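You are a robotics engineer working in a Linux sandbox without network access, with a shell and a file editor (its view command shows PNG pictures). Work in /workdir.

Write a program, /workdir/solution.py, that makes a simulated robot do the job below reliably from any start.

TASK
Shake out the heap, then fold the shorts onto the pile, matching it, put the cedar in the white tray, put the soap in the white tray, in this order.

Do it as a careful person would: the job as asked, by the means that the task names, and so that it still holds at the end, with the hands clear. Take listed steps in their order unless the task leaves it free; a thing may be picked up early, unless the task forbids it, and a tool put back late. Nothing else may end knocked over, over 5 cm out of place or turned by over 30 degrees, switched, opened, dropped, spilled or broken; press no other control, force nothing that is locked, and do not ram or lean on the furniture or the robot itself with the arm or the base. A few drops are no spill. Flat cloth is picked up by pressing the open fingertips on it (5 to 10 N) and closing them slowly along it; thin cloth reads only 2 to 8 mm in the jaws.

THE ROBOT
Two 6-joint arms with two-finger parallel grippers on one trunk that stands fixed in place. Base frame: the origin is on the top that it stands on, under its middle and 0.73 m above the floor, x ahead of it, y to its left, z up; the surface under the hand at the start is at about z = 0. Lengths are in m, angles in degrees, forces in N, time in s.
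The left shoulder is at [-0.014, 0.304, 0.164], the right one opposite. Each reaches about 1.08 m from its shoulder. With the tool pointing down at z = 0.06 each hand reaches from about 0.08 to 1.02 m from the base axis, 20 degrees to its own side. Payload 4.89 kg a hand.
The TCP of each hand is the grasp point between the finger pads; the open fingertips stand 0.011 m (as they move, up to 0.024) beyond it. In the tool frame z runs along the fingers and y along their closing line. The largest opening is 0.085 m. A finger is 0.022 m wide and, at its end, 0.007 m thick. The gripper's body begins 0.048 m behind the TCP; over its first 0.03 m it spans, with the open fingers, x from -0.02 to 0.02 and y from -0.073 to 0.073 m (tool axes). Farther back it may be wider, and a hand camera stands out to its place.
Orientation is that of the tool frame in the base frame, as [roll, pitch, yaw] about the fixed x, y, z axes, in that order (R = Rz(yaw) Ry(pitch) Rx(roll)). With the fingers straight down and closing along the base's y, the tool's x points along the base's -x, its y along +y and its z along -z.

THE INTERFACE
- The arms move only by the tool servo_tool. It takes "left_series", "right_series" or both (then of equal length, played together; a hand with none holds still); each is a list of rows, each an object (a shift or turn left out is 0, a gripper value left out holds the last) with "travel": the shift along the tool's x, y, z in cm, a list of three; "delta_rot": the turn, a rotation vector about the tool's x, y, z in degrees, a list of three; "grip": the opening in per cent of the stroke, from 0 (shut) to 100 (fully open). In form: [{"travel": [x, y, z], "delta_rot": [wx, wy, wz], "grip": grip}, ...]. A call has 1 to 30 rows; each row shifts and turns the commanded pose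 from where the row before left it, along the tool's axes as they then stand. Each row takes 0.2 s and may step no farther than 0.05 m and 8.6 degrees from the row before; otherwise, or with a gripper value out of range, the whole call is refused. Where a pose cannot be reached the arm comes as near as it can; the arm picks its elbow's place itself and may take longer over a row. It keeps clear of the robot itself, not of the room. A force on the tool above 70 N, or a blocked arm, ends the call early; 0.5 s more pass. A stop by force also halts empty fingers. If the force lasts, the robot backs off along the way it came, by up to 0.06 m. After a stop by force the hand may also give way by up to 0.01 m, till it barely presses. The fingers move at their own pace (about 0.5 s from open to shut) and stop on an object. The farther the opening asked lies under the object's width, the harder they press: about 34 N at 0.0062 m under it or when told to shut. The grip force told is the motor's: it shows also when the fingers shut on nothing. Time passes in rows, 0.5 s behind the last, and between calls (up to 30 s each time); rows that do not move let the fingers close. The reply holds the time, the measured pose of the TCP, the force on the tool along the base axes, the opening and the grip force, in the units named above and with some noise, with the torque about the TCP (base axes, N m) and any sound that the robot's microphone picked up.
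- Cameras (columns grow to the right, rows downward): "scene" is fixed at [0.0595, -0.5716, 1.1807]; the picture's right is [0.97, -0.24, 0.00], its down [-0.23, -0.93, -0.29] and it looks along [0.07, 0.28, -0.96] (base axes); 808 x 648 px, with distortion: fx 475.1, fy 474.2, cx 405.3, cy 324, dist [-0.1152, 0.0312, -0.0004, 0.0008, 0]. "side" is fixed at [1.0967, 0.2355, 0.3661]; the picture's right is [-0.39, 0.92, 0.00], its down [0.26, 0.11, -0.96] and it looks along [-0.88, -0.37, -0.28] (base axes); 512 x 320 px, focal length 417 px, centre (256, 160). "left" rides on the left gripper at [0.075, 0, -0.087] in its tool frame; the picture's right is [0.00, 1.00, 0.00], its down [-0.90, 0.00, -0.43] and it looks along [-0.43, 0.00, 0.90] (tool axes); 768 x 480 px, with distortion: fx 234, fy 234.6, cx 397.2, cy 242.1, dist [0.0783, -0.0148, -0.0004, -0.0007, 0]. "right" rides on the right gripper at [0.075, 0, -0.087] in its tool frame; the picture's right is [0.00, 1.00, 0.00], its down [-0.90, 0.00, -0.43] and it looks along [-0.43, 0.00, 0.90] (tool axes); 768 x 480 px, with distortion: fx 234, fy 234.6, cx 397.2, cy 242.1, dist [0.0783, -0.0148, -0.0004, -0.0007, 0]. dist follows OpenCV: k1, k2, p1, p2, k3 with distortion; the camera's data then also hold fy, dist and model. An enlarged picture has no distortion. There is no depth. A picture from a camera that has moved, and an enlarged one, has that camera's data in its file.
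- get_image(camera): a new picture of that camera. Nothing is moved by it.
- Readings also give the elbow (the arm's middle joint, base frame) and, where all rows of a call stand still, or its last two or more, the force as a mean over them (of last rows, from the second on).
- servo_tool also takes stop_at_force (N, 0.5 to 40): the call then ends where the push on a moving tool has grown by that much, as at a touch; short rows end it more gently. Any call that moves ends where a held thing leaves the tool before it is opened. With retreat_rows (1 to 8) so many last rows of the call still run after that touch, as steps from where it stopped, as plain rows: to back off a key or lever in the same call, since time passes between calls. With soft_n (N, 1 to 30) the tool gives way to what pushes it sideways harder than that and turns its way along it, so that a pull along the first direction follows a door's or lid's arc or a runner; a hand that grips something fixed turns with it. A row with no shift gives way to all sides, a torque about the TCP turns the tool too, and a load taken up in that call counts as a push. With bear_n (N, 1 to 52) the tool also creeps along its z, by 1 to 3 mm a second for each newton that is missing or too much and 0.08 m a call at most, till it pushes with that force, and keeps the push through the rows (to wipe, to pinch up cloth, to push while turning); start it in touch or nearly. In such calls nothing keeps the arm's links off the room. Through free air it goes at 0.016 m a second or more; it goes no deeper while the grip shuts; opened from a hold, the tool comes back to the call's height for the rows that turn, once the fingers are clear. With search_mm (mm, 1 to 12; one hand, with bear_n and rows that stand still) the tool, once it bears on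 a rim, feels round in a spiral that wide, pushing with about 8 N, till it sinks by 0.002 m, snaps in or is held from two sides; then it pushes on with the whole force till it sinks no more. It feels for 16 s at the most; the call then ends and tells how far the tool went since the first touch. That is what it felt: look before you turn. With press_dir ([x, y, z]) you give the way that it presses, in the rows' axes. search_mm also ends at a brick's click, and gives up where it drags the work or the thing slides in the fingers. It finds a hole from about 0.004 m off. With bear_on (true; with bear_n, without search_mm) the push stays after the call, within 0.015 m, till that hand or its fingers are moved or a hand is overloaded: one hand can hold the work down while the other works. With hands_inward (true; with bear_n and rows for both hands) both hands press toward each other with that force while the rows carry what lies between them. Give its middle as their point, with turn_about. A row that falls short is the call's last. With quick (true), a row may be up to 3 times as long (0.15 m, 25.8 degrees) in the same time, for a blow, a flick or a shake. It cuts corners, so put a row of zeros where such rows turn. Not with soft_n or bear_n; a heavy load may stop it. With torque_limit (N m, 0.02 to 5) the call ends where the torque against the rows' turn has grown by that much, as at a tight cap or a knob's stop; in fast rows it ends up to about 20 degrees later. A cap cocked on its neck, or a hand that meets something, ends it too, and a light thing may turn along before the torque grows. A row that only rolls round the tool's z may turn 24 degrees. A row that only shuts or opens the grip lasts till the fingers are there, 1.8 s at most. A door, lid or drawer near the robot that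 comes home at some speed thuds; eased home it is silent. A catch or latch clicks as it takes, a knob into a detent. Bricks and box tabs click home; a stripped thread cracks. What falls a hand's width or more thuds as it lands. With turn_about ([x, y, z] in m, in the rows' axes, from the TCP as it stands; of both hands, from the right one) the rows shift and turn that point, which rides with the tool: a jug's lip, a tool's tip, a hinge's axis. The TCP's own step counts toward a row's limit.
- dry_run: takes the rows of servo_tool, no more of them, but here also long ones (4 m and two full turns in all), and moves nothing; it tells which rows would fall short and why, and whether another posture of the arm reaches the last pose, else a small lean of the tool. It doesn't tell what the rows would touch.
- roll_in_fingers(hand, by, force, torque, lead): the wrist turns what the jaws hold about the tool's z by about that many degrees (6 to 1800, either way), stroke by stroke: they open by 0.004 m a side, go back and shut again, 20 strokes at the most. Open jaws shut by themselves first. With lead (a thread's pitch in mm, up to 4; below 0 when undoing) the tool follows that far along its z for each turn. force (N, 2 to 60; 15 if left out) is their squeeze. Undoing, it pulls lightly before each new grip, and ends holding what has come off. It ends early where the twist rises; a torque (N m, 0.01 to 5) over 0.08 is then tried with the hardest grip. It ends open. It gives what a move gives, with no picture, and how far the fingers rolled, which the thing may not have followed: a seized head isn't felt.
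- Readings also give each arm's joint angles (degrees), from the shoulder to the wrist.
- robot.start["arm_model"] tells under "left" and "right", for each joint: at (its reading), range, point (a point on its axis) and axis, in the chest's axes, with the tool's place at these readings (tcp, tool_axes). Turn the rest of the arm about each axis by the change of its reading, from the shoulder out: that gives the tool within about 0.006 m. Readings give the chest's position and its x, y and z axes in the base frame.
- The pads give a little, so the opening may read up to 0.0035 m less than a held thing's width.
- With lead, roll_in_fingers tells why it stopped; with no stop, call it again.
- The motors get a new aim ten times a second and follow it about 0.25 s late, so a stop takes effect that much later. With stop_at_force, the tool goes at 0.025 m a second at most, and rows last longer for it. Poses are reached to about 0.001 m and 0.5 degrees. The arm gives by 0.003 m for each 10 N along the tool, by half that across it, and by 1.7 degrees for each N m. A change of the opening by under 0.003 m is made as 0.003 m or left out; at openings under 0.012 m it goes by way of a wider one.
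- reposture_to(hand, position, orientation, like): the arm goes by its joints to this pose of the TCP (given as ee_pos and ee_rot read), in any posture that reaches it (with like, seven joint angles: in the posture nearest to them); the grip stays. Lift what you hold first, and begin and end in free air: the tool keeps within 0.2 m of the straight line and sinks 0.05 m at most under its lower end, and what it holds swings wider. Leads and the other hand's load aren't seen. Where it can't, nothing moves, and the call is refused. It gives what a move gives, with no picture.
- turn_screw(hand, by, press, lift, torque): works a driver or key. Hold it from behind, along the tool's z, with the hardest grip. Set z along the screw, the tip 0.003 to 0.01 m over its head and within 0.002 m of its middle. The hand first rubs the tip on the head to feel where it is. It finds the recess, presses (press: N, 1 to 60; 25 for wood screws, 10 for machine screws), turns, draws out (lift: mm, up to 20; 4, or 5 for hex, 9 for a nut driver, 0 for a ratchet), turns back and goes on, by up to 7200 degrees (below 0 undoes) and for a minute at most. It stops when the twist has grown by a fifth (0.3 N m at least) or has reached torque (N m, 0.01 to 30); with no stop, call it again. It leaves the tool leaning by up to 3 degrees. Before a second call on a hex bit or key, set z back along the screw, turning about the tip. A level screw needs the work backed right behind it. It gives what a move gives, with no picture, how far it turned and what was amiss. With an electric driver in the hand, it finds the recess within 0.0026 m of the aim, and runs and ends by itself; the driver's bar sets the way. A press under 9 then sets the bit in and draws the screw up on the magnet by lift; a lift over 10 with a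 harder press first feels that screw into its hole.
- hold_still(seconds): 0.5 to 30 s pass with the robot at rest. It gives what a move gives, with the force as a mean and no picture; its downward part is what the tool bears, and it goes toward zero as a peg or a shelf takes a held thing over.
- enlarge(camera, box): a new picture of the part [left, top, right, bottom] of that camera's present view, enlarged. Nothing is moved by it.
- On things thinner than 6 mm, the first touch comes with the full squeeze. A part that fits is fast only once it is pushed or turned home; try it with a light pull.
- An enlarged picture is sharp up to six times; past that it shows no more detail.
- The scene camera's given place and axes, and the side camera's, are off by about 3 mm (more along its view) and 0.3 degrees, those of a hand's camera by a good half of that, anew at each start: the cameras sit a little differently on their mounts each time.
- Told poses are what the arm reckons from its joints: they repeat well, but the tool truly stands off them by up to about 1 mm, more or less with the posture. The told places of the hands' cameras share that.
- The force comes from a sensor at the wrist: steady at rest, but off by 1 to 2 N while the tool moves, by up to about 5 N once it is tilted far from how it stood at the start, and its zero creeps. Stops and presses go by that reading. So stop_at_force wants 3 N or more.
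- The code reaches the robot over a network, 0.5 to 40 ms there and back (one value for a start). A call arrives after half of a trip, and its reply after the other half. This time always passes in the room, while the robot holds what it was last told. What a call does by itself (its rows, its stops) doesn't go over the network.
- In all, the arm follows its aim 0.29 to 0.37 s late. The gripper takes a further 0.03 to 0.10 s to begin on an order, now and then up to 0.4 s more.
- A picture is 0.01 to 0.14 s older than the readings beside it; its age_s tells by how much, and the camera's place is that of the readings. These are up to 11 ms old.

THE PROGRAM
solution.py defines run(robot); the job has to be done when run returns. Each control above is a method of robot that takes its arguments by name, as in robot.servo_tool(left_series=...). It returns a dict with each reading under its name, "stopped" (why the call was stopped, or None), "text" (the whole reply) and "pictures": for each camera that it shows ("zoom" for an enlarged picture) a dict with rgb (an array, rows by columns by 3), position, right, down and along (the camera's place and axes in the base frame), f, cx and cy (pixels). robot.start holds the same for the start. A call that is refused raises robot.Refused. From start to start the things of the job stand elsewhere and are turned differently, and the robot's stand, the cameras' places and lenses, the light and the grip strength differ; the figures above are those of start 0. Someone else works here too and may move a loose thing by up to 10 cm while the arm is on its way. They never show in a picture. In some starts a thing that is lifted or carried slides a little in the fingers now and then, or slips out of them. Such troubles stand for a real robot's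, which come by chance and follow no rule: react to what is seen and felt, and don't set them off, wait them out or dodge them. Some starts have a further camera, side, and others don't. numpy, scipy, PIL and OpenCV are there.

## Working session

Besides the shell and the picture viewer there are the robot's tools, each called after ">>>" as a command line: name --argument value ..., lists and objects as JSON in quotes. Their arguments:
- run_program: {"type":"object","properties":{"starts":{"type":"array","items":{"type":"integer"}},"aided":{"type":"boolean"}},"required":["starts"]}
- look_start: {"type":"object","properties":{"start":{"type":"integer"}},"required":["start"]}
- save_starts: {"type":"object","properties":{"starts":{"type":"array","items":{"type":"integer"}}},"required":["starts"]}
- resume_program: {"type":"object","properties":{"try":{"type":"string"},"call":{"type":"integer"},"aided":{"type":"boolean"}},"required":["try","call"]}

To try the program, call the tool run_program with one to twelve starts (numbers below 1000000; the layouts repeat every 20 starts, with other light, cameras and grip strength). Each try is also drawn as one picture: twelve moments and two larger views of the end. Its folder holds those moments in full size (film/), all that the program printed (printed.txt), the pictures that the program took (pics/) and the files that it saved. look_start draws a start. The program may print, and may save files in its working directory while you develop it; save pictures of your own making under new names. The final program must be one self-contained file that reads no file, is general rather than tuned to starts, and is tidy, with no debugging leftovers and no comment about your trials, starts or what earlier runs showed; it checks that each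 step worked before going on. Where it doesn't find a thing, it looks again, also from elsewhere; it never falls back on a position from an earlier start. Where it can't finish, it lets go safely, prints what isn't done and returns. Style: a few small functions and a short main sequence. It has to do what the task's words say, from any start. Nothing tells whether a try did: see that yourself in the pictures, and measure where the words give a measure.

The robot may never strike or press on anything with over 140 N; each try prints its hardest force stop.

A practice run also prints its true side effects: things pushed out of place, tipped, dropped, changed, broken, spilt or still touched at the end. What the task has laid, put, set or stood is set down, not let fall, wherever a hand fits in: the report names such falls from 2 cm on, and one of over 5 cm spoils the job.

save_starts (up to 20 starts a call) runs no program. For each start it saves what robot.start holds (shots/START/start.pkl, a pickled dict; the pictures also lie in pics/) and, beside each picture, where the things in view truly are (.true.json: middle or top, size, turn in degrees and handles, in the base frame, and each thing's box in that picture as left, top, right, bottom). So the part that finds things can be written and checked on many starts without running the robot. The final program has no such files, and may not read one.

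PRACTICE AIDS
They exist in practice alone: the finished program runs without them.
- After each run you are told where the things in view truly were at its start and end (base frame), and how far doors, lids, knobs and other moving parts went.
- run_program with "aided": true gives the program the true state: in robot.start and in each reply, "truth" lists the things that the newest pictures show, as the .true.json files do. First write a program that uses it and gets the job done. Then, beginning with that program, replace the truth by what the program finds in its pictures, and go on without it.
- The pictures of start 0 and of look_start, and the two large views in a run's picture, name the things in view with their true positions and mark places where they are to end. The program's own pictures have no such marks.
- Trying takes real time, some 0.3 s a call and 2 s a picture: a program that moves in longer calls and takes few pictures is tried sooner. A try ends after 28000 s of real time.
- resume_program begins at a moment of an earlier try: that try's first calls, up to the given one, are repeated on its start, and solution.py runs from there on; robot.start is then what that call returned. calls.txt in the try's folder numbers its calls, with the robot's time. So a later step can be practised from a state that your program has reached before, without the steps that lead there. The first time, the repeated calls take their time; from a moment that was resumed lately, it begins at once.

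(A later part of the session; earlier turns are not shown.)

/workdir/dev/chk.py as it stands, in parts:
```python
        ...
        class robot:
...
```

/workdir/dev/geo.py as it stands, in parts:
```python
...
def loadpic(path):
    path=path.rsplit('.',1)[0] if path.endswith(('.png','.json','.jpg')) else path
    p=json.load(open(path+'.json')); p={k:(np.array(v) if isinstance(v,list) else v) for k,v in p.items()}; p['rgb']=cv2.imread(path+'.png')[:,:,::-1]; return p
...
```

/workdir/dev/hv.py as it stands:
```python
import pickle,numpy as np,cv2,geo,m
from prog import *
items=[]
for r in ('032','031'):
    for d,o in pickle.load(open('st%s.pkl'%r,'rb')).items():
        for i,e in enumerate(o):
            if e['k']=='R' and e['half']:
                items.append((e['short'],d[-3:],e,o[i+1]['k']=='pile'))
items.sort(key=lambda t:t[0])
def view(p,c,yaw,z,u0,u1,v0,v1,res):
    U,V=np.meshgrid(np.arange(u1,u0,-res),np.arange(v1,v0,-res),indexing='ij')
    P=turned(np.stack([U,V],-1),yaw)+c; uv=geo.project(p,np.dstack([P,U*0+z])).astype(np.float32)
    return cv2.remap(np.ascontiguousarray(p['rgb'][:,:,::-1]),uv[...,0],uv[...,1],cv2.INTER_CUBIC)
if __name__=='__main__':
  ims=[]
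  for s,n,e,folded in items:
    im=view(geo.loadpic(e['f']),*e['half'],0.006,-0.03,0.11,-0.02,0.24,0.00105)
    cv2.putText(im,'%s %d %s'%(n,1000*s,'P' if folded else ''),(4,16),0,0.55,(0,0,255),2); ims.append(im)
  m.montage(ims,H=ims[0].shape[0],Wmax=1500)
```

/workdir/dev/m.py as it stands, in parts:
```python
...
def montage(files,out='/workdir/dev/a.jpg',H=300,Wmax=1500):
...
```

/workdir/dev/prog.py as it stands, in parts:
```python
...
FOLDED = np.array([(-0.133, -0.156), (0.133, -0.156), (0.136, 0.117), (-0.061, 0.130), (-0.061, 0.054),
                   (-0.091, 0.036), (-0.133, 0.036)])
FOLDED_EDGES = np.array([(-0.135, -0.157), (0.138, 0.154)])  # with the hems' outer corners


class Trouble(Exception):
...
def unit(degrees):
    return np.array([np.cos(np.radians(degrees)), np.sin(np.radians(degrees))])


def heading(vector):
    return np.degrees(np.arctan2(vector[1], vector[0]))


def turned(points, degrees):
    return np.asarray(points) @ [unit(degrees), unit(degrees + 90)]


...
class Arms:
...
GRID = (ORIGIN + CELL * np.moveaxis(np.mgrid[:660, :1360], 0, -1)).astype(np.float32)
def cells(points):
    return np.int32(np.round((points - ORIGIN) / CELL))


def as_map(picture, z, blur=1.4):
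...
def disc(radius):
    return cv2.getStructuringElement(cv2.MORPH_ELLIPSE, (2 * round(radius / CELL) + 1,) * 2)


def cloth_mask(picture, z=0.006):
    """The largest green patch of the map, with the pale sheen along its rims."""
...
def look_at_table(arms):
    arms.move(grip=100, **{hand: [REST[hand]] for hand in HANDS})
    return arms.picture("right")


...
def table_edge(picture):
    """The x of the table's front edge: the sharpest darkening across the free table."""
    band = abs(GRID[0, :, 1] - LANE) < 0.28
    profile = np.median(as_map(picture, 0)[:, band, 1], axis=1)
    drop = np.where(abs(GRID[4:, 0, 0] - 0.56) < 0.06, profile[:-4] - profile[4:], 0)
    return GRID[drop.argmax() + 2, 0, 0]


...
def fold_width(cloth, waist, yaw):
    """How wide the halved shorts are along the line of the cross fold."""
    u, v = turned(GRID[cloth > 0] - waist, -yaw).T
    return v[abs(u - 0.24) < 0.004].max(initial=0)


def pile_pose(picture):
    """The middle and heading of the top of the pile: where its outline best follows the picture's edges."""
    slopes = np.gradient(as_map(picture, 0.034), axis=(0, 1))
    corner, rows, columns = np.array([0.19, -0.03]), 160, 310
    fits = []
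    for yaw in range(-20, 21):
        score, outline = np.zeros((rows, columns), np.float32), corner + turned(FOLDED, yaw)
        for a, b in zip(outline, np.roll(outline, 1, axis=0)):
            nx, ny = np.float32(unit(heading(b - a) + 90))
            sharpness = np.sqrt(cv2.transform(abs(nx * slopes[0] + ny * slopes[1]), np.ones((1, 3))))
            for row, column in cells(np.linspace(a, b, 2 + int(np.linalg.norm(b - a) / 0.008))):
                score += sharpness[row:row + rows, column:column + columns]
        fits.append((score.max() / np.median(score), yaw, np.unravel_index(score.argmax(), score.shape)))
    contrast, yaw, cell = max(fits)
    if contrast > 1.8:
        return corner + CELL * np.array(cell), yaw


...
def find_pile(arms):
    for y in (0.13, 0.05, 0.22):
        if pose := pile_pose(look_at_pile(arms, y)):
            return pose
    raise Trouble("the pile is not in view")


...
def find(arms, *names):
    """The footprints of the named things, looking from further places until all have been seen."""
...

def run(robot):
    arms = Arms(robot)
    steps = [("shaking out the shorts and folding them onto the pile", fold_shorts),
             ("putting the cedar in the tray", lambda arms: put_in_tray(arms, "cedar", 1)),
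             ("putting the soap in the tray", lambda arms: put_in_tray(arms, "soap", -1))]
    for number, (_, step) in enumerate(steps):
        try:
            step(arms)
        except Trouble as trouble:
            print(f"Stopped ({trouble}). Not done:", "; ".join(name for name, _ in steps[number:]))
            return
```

View /workdir/dev/a.jpg

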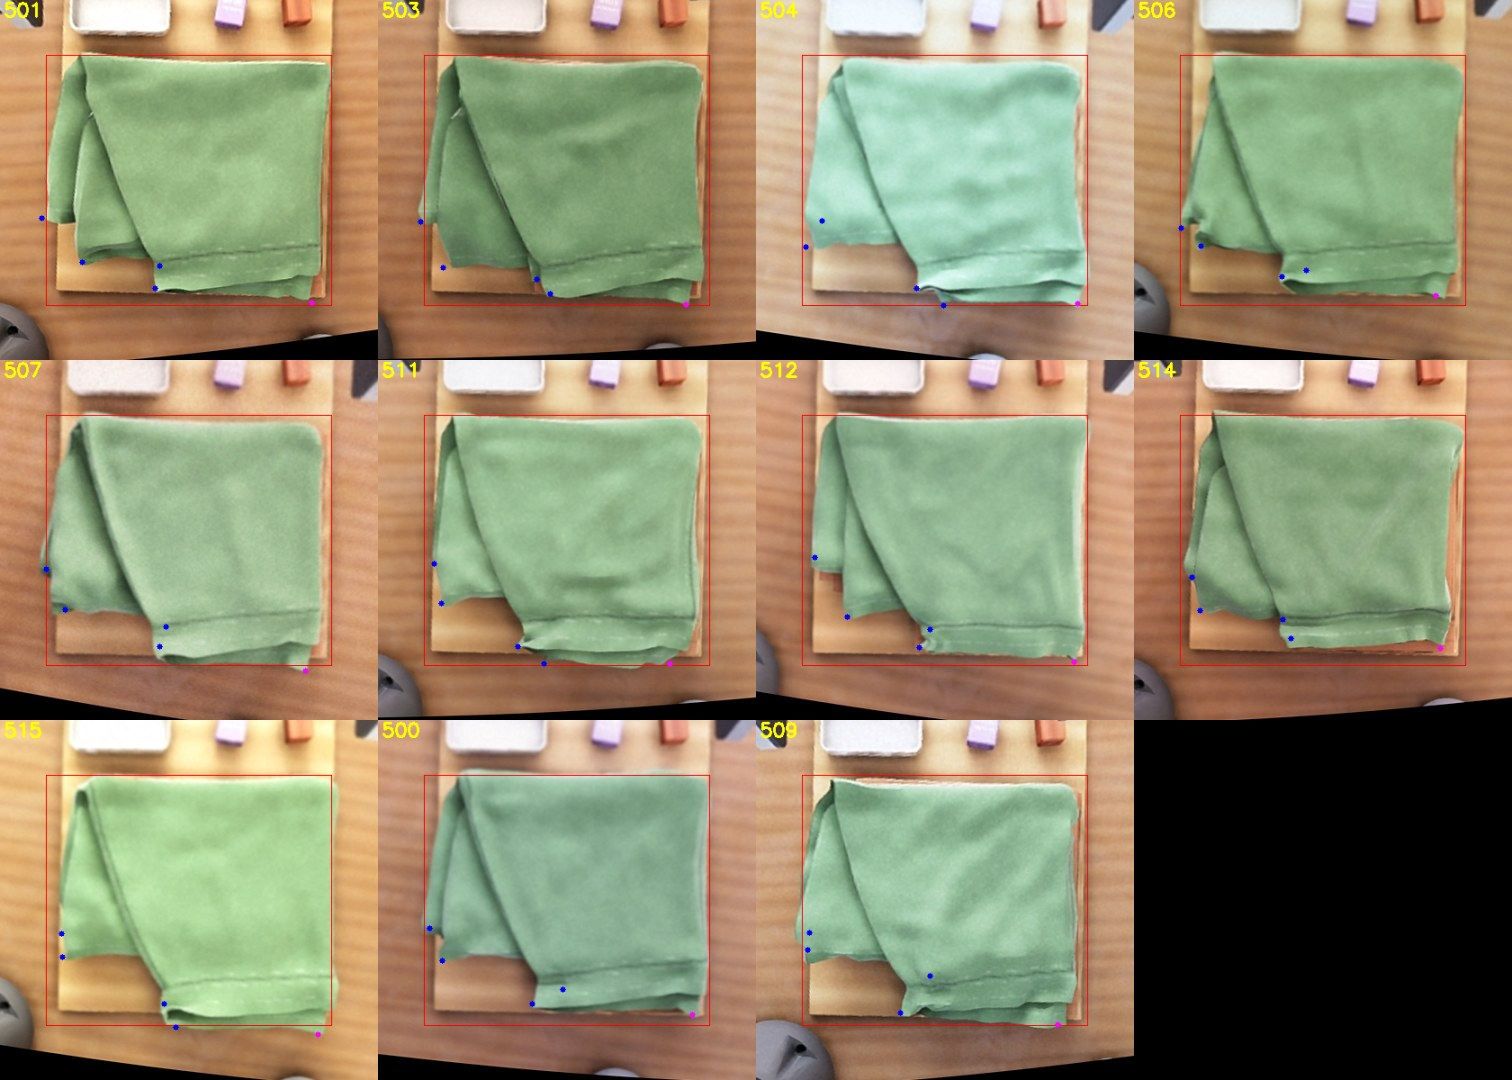

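View /workdir/runs/034_start508/film.png

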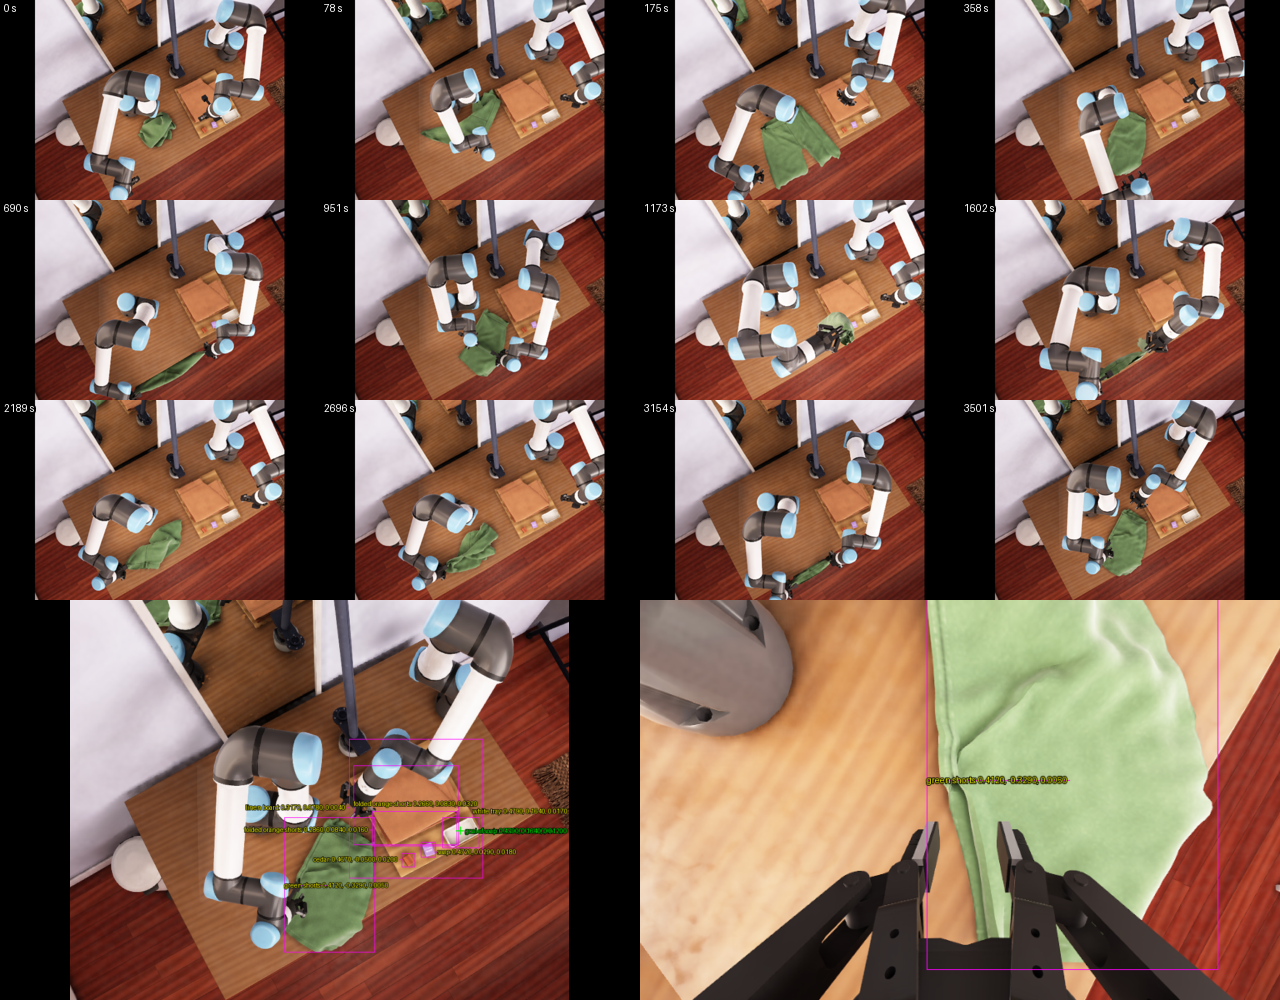

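```bash
cd /workdir/dev; cat > f508.py <<'EOF'
import pickle,numpy as np,cv2,geo,m,fin
from prog import *
o=pickle.load(open('st034.pkl','rb'))['/workdir/runs/034_start508']; ims=[]
for i in range(2,len(o)):
    if o[i]['k']=='pile' and o[i-1]['k']=='pile' and o[i-2]['k']=='R':
        p=geo.loadpic(o[i]['f']); c0,yaw=np.array([.266,.084]),-1.5; c=cloth_mask(p,0.055)
        e=np.percentile(turned(GRID[c>0]-c0,-yaw),[0.05,99.95],axis=0)
        print('half width %.3f'%fold_width(cloth_mask(geo.loadpic(o[i-2]['f'])),*o[i-2]['half']),'size err',(e[1]-e[0]-[.278,.317]).round(3),'edges',(e-[[-.139,-.1585],[.139,.1585]]).round(3).tolist())
        ims.append(fin.view(p,c0,yaw,0.055)[0])
m.montage(ims,H=360,Wmax=1200)
EOF
python f508.py; diff ../solution.py ../runs/034_start508/solution.py && echo "solution.py is the tried file"; grep -n "open(\|truth\|imwrite" ../solution.py
```

```text
half width 0.273 size err [-0.033 -0.027] edges [[-0.043, 0.045], [-0.077, 0.019]]
half width 0.260 size err [-0.037 -0.039] edges [[-0.042, 0.053], [-0.078, 0.014]]
half width 0.271 size err [-0.028 -0.023] edges [[-0.042, 0.036], [-0.071, 0.013]]
half width 0.267 size err [-0.033 -0.031] edges [[-0.041, 0.044], [-0.074, 0.014]]
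half width 0.277 size err [-0.04  -0.012] edges [[-0.035, 0.037], [-0.075, 0.025]]
half width 0.285 size err [-0.04  -0.011] edges [[-0.026, 0.031], [-0.067, 0.021]]
solution.py is the tried file
```

View /workdir/dev/a.jpg

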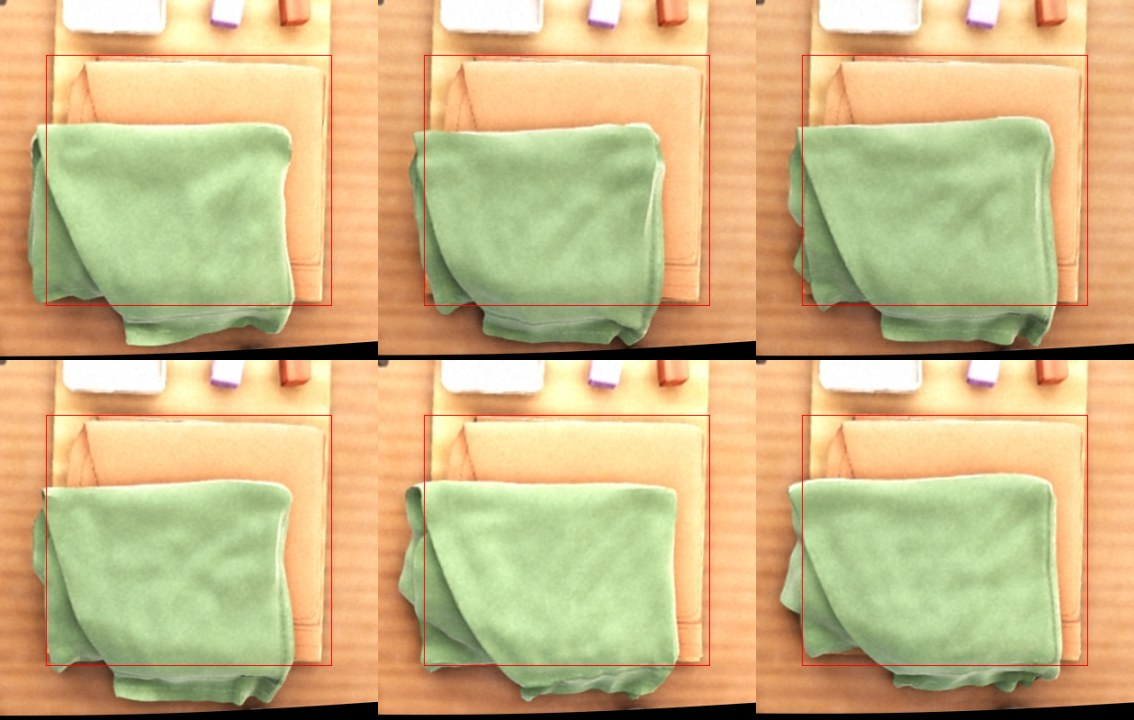

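```bash
cd /workdir/dev; cat > pp.py <<'EOF'
import pickle,numpy as np,cv2,geo,m,fin
from prog import *
from hv import view
o=pickle.load(open('st034.pkl','rb'))['/workdir/runs/034_start508']; ims=[]
for i in range(2,len(o)):
    if o[i]['k']=='pile' and o[i-1]['k']=='pile' and o[i-2]['k']=='R':
        p=geo.loadpic(o[i-1]['f']); q=pile_pose(p); print(o[i-1]['f'][-14:],q)
        if not ims:
            im=np.uint8(as_map(p,0.034,0.5))[...,::-1].copy(); raw=im.copy()
            for (c,y),col in ((q,(0,0,255)),((np.array([.265,.085]),-2),(255,0,0))): cv2.polylines(im,[cells(c+turned(FOLDED,y))[:,::-1].copy()],True,col,1)
            ims+=[x[20:600,720:1220][::-1,::-1].copy() for x in (raw,im)]
m.montage(ims,H=700,Wmax=1300)
EOF
python pp.py; ls ../runs | sed 's/_start.*//' | uniq -c | tail -11; ls ../runs/025_start100/ ../runs/025_start100/pics ../runs/026_start100/pics ../runs/028*/pics | head -60
```

```text
s/167_left.png (array([0.197, 0.122]), 1)
s/391_left.png (array([0.196, 0.123]), 1)
s/560_left.png (array([0.196, 0.122]), 1)
s/763_left.png (array([0.197, 0.122]), 1)
/1087_left.png (array([0.196, 0.122]), 1)
/1218_left.png (array([0.197, 0.122]), 1)
      4 024
     12 025
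     11 026
      4 027
      1 028
      1 029
      1 030
     12 031
     12 032
      1 033
     12 034
../runs/025_start100/:
calls.txt
film
film.png
log.txt
pics
printed.txt
solution.py
truth_002.json
truth_004.json
truth_006.json
truth_012.json
truth_014.json
truth_022.json
truth_024.json
truth_026.json
truth_028.json
truth_038.json
truth_040.json
truth_042.json
truth_052.json
truth_054.json

../runs/025_start100/pics:
000_left.json
000_left.png
000_right.json
000_right.png
000_scene.json
000_scene.png
000_side.json
000_side.png
002_right.json
002_right.png
004_left.json
004_left.png
007_left.json
007_left.png
014_left.json
014_left.png
016_left.json
016_left.png
026_left.json
026_left.png
028_left.json
028_left.png
030_left.json
030_left.png
033_left.json
033_left.png
046_left.json
046_left.png
048_left.json
048_left.png
050_left.json
050_left.png
062_left.json
062_left.png
065_left.json
065_left.png
```

View /workdir/dev/a.jpg

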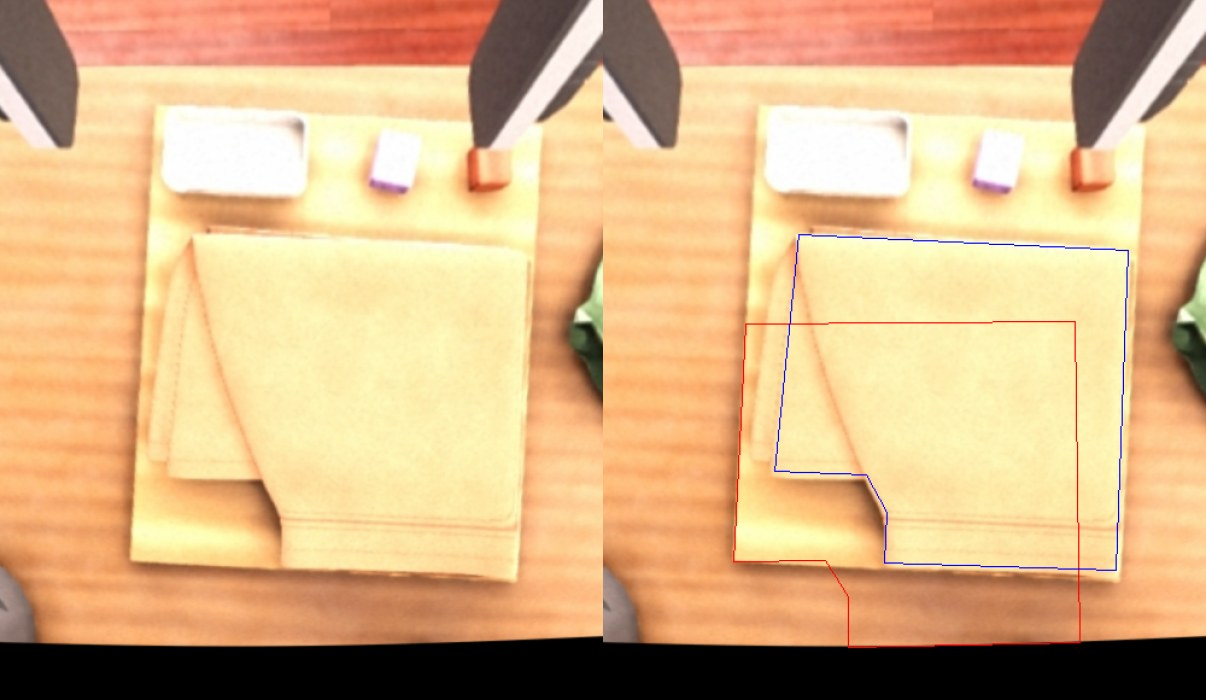

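```bash
cd /workdir/dev; cat > pset.py <<'EOF'
"""pile pictures with the true pose of the pile"""
import glob,os,json,pickle,re,numpy as np,geo
from prog import *
TRUE={0:(.264,.082,95),1:(.267,.141,84),2:(.268,.117,97),3:(.267,.113,87),4:(.268,.085,97),5:(.271,.124,97),6:(.267,.171,96),7:(.271,.113,99),8:(.265,.085,88),9:(.269,.187,85),
10:(.266,.163,87),11:(.267,.151,87),12:(.275,.159,98),13:(.264,.137,88),14:(.269,.138,86),15:(.263,.165,97),16:(.264,.13,86),17:(.27,.147,82),18:(.273,.161,83),19:(.265,.14,99)}
def items(pat='0[23]*',per=2):
    out=[]
    for d in sorted(glob.glob('/workdir/runs/'+pat+'_start*')):
        s=int(d.split('start')[1]); n=0
        for f in sorted(glob.glob(d+'/pics/*_left.png'),key=lambda f:int(os.path.basename(f).split('_')[0])):
            if os.path.basename(f).startswith('000'): continue
            p=geo.loadpic(f)
            if not(p['position'][2]>0.38 and p['position'][1]>0 and p['position'][0]<0.36 and p['position'][2]<0.46): continue
            x,y,a=TRUE[s%20]; r,g,b=as_map(p,0.04)[tuple(cells(np.array([x,y])+np.mgrid[-.1:.1:.02,-.1:.1:.02].reshape(2,-1).T).T)].T
            if (g>r).mean()>0.02: continue
            out.append((f,np.array([x,y]),a-90)); n+=1
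            if n>=per: break
    return out
if __name__=='__main__':
    I=items(); pickle.dump(I,open('pset.pkl','wb')); print(len(I),len({f.split('/')[3] for f,_,_ in I}))
EOF
time python pset.py; cat > pt.py <<'EOF'
import pickle,sys,numpy as np,cv2,geo
from prog import *
from multiprocessing import Pool
cv2.setNumThreads(1)
SEAM=np.array([(0.136,0.117),(0.03,0.094),(-0.061,0.054)])
def scores(picture,cap,border,seam):
    image=as_map(picture,0.034); slopes=np.gradient(image,axis=(0,1))
    seen=cv2.erode(np.uint8(image.sum(2)>1),disc(0.012)) if border else 1
    corner,rows,columns=np.array([0.19,-0.03]),160,310; S=[]
    for yaw in range(-20,21):
        score,outline=np.zeros((rows,columns),np.float32),corner+turned(FOLDED,yaw)
        segs=list(zip(outline,np.roll(outline,1,axis=0)))
        if seam: q=corner+turned(SEAM,yaw); segs+=list(zip(q,q[1:]))
        for a,b in segs:
            nx,ny=np.float32(unit(heading(b-a)+90))
            sharp=np.sqrt(np.minimum(cap,cv2.transform(abs(nx*slopes[0]+ny*slopes[1]),np.ones((1,3)))))*seen
            for row,column in cells(np.linspace(a,b,2+int(np.linalg.norm(b-a)/0.008))): score+=sharp[row:row+rows,column:column+columns]
        S.append(score/np.median(score))
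    return np.array(S)
V=eval(sys.argv[2])
def one(it):
    f,c,a=it; p=geo.loadpic(f); out=[]
    for v in V:
        S=scores(p,*v); k,i,j=np.unravel_index(S.argmax(),S.shape); P=np.array([.19,-.03])+np.stack(np.mgrid[:160,:310],-1)*.001
        near=np.linalg.norm(P-c,axis=-1)<0.02; M=S.max(0)
        out.append([*(1000*(P[i,j]-c)),k-20-a,M[near].max(),M[~near].max()])
    return out
if __name__=='__main__':
    I=list({f.split('/')[3]:(f,c,a) for f,c,a in pickle.load(open(sys.argv[1],'rb'))[::-1]}.values()) if len(sys.argv)<4 else pickle.load(open(sys.argv[1],'rb'))
    R=np.array(Pool(2).map(one,I))
    for n,v in enumerate(V):
        r=R[:,n]; ok=np.hypot(r[:,0],r[:,1])<15; ratio=(r[:,3]-1)/(r[:,4]-1); o=np.argsort(ratio)[:4]
        print(v,'wrong',(~ok).sum(),'of',len(r),'mean',r[ok,:3].mean(0).round(1),'sd',r[ok,:3].std(0).round(1),'max',abs(r[ok,:3]).max(0).round(0),'true min %.2f false max %.2f'%(r[:,3].min(),r[:,4].max()),[(I[k][0].split('/')[3][9:],ratio[k].round(2),r[k,3].round(2)) for k in o])
EOF
time python pt.py pset.pkl "[(1e9,0,0),(1e9,1,0),(12,1,0),(12,1,1)]" | sed 's/np.float64//g'
```

```text
64 49
(1000000000.0, 0, 0) wrong 1 of 49 mean [-0.1  0.4  0. ] sd [1.7 1.5 0.4] max [5. 4. 1.] true min 2.34 false max 2.65 [('508', (0.87), (2.34)), ('13', (1.14), (2.57)), ('13', (1.15), (2.65)), ('8', (1.15), (2.71))]
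(1000000000.0, 1, 0) wrong 0 of 49 mean [-0.2  0.4  0. ] sd [1.8 1.5 0.4] max [5. 4. 1.] true min 2.43 false max 2.74 [('508', (1.21), (2.43)), ('422', (1.27), (2.47)), ('419', (1.27), (3.0)), ('8', (1.29), (2.81))]
(12, 1, 0) wrong 0 of 49 mean [ 0.5 -0.4 -0.1] sd [1.8 1.7 0.3] max [4. 6. 1.] true min 1.78 false max 1.88 [('508', (1.14), (1.78)), ('422', (1.23), (1.83)), ('420', (1.38), (2.04)), ('429', (1.42), (2.23))]
(12, 1, 1) wrong 0 of 49 mean [ 0.7 -0.6 -0. ] sd [1.8 1.8 0.3] max [4. 6. 1.] true min 1.87 false max 1.78 [('508', (1.38), (1.87)), ('422', (1.54), (1.92)), ('312', (1.56), (2.08)), ('306', (1.59), (2.05))]
real	0m17.133s
user	0m14.089s
sys	0m1.731s

real	3m11.319s
user	5m34.675s
sys	0m2.161s
```

```bash
cd /workdir/dev; sed -i 's/(0.03,0.094)/(0.04,0.094)/' pt.py; time python pt.py pset.pkl "[(1e9,1,1),(25,1,1),(12,1,1)]" | sed 's/np.float64//g'
```

```text
(1000000000.0, 1, 1) wrong 0 of 49 mean [-0.3  0.4  0.1] sd [1.8 1.5 0.3] max [5. 4. 1.] true min 2.45 false max 2.51 [('419', (1.41), (2.95)), ('429', (1.41), (3.13)), ('508', (1.42), (2.48)), ('422', (1.44), (2.45))]
(25, 1, 1) wrong 0 of 49 mean [0.5 0.2 0.2] sd [1.8 1.4 0.5] max [5. 4. 1.] true min 2.13 false max 2.19 [('508', (1.44), (2.13)), ('429', (1.47), (2.75)), ('419', (1.49), (2.65)), ('8', (1.49), (2.49))]
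(12, 1, 1) wrong 0 of 49 mean [0.5 0.  0.2] sd [1.9 1.5 0.5] max [5. 3. 1.] true min 1.88 false max 1.78 [('508', (1.31), (1.88)), ('422', (1.55), (1.93)), ('312', (1.56), (2.12)), ('314', (1.64), (2.09))]
real	2m55.433s
user	5m5.236s
sys	0m2.127s
```

```bash
cd /workdir/dev; python - <<'EOF'
s=open('prog.py').read()
def rep(a,b):
    global s
    assert s.count(a)==1,a
    s=s.replace(a,b)
rep('''  # with the hems' outer corners
''','''  # with the hems' outer corners
SIDE_SEAM = np.array([(0.136, 0.117), (0.04, 0.094), (-0.061, 0.054)])  # runs across its top
''')
rep('''    """The middle and heading of the top of the pile: where its outline best follows the picture's edges."""
    slopes = np.gradient(as_map(picture, 0.034), axis=(0, 1))
''','''    """The middle and heading of the top of the pile: where its outline and seam best follow the picture's edges."""
    image = as_map(picture, 0.034)
    in_view = cv2.erode(np.uint8(image.sum(2) > 1), disc(0.012))
    slopes = np.gradient(image, axis=(0, 1)) * in_view[..., None]
    lines = [*zip(FOLDED, np.roll(FOLDED, 1, axis=0)), *zip(SIDE_SEAM, SIDE_SEAM[1:])]
''')
rep('''        score, outline = np.zeros((rows, columns), np.float32), corner + turned(FOLDED, yaw)
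        for a, b in zip(outline, np.roll(outline, 1, axis=0)):
''','''        score = np.zeros((rows, columns), np.float32)
        for a, b in corner + turned(lines, yaw):
''')
open('prog.py','w').write(s); open('prog_035.py','w').write(s)
t=s[:s.index('def run(robot):')]+'''
def run(robot):
    T = {}
    class Spy:
        start, Refused = robot.start, robot.Refused
        def __getattr__(self, name):
            def call(**kw):
                r = getattr(robot, name)(**kw)
                for x in r.get("truth") or []:
                    if not x["name"].startswith("folded") or x["centre"][2] > 0.025:
                        T[x["name"]] = x
                return r
            return call
    arms = Arms(Spy())
    picture = look_at_table(arms)
    out = ["edge %.3f heap %.3f" % (table_edge(picture), cloth_mask(picture).sum() * 1e-6)]
    pile, yaw = find_pile(arms); t = T["folded orange shorts"]
    out.append("pile %s %.0f" % ((1000 * (pile - t["centre"][:2])).round(), yaw - t["yaw"] + 90))
    for name, key in (("cedar", "cedar"), ("soap", "soap")):
        try:
            (spot, yaw), (tray, _) = find(arms, name, "tray")
            out.append("%s %s tray %s" % (name, (1000 * (spot - T[key]["centre"][:2])).round(), (1000 * (tray - T["white tray"]["centre"][:2])).round()))
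        except Trouble as e:
            out.append("FAIL %s" % e)
    print(*out)
'''
open('vis_test.py','w').write(t); open('../solution.py','w').write(t)
EOF
awk 'length>120' prog.py; python - <<'EOF'
import sys; sys.path.insert(0,'/workdir/dev')
import geo,time,prog
t=time.time(); print(prog.pile_pose(geo.loadpic('/workdir/runs/034_start508/pics/167_left.png')),time.time()-t)
EOF
```

```text
(array([0.26 , 0.086]), -2) 1.3816542625427246
```

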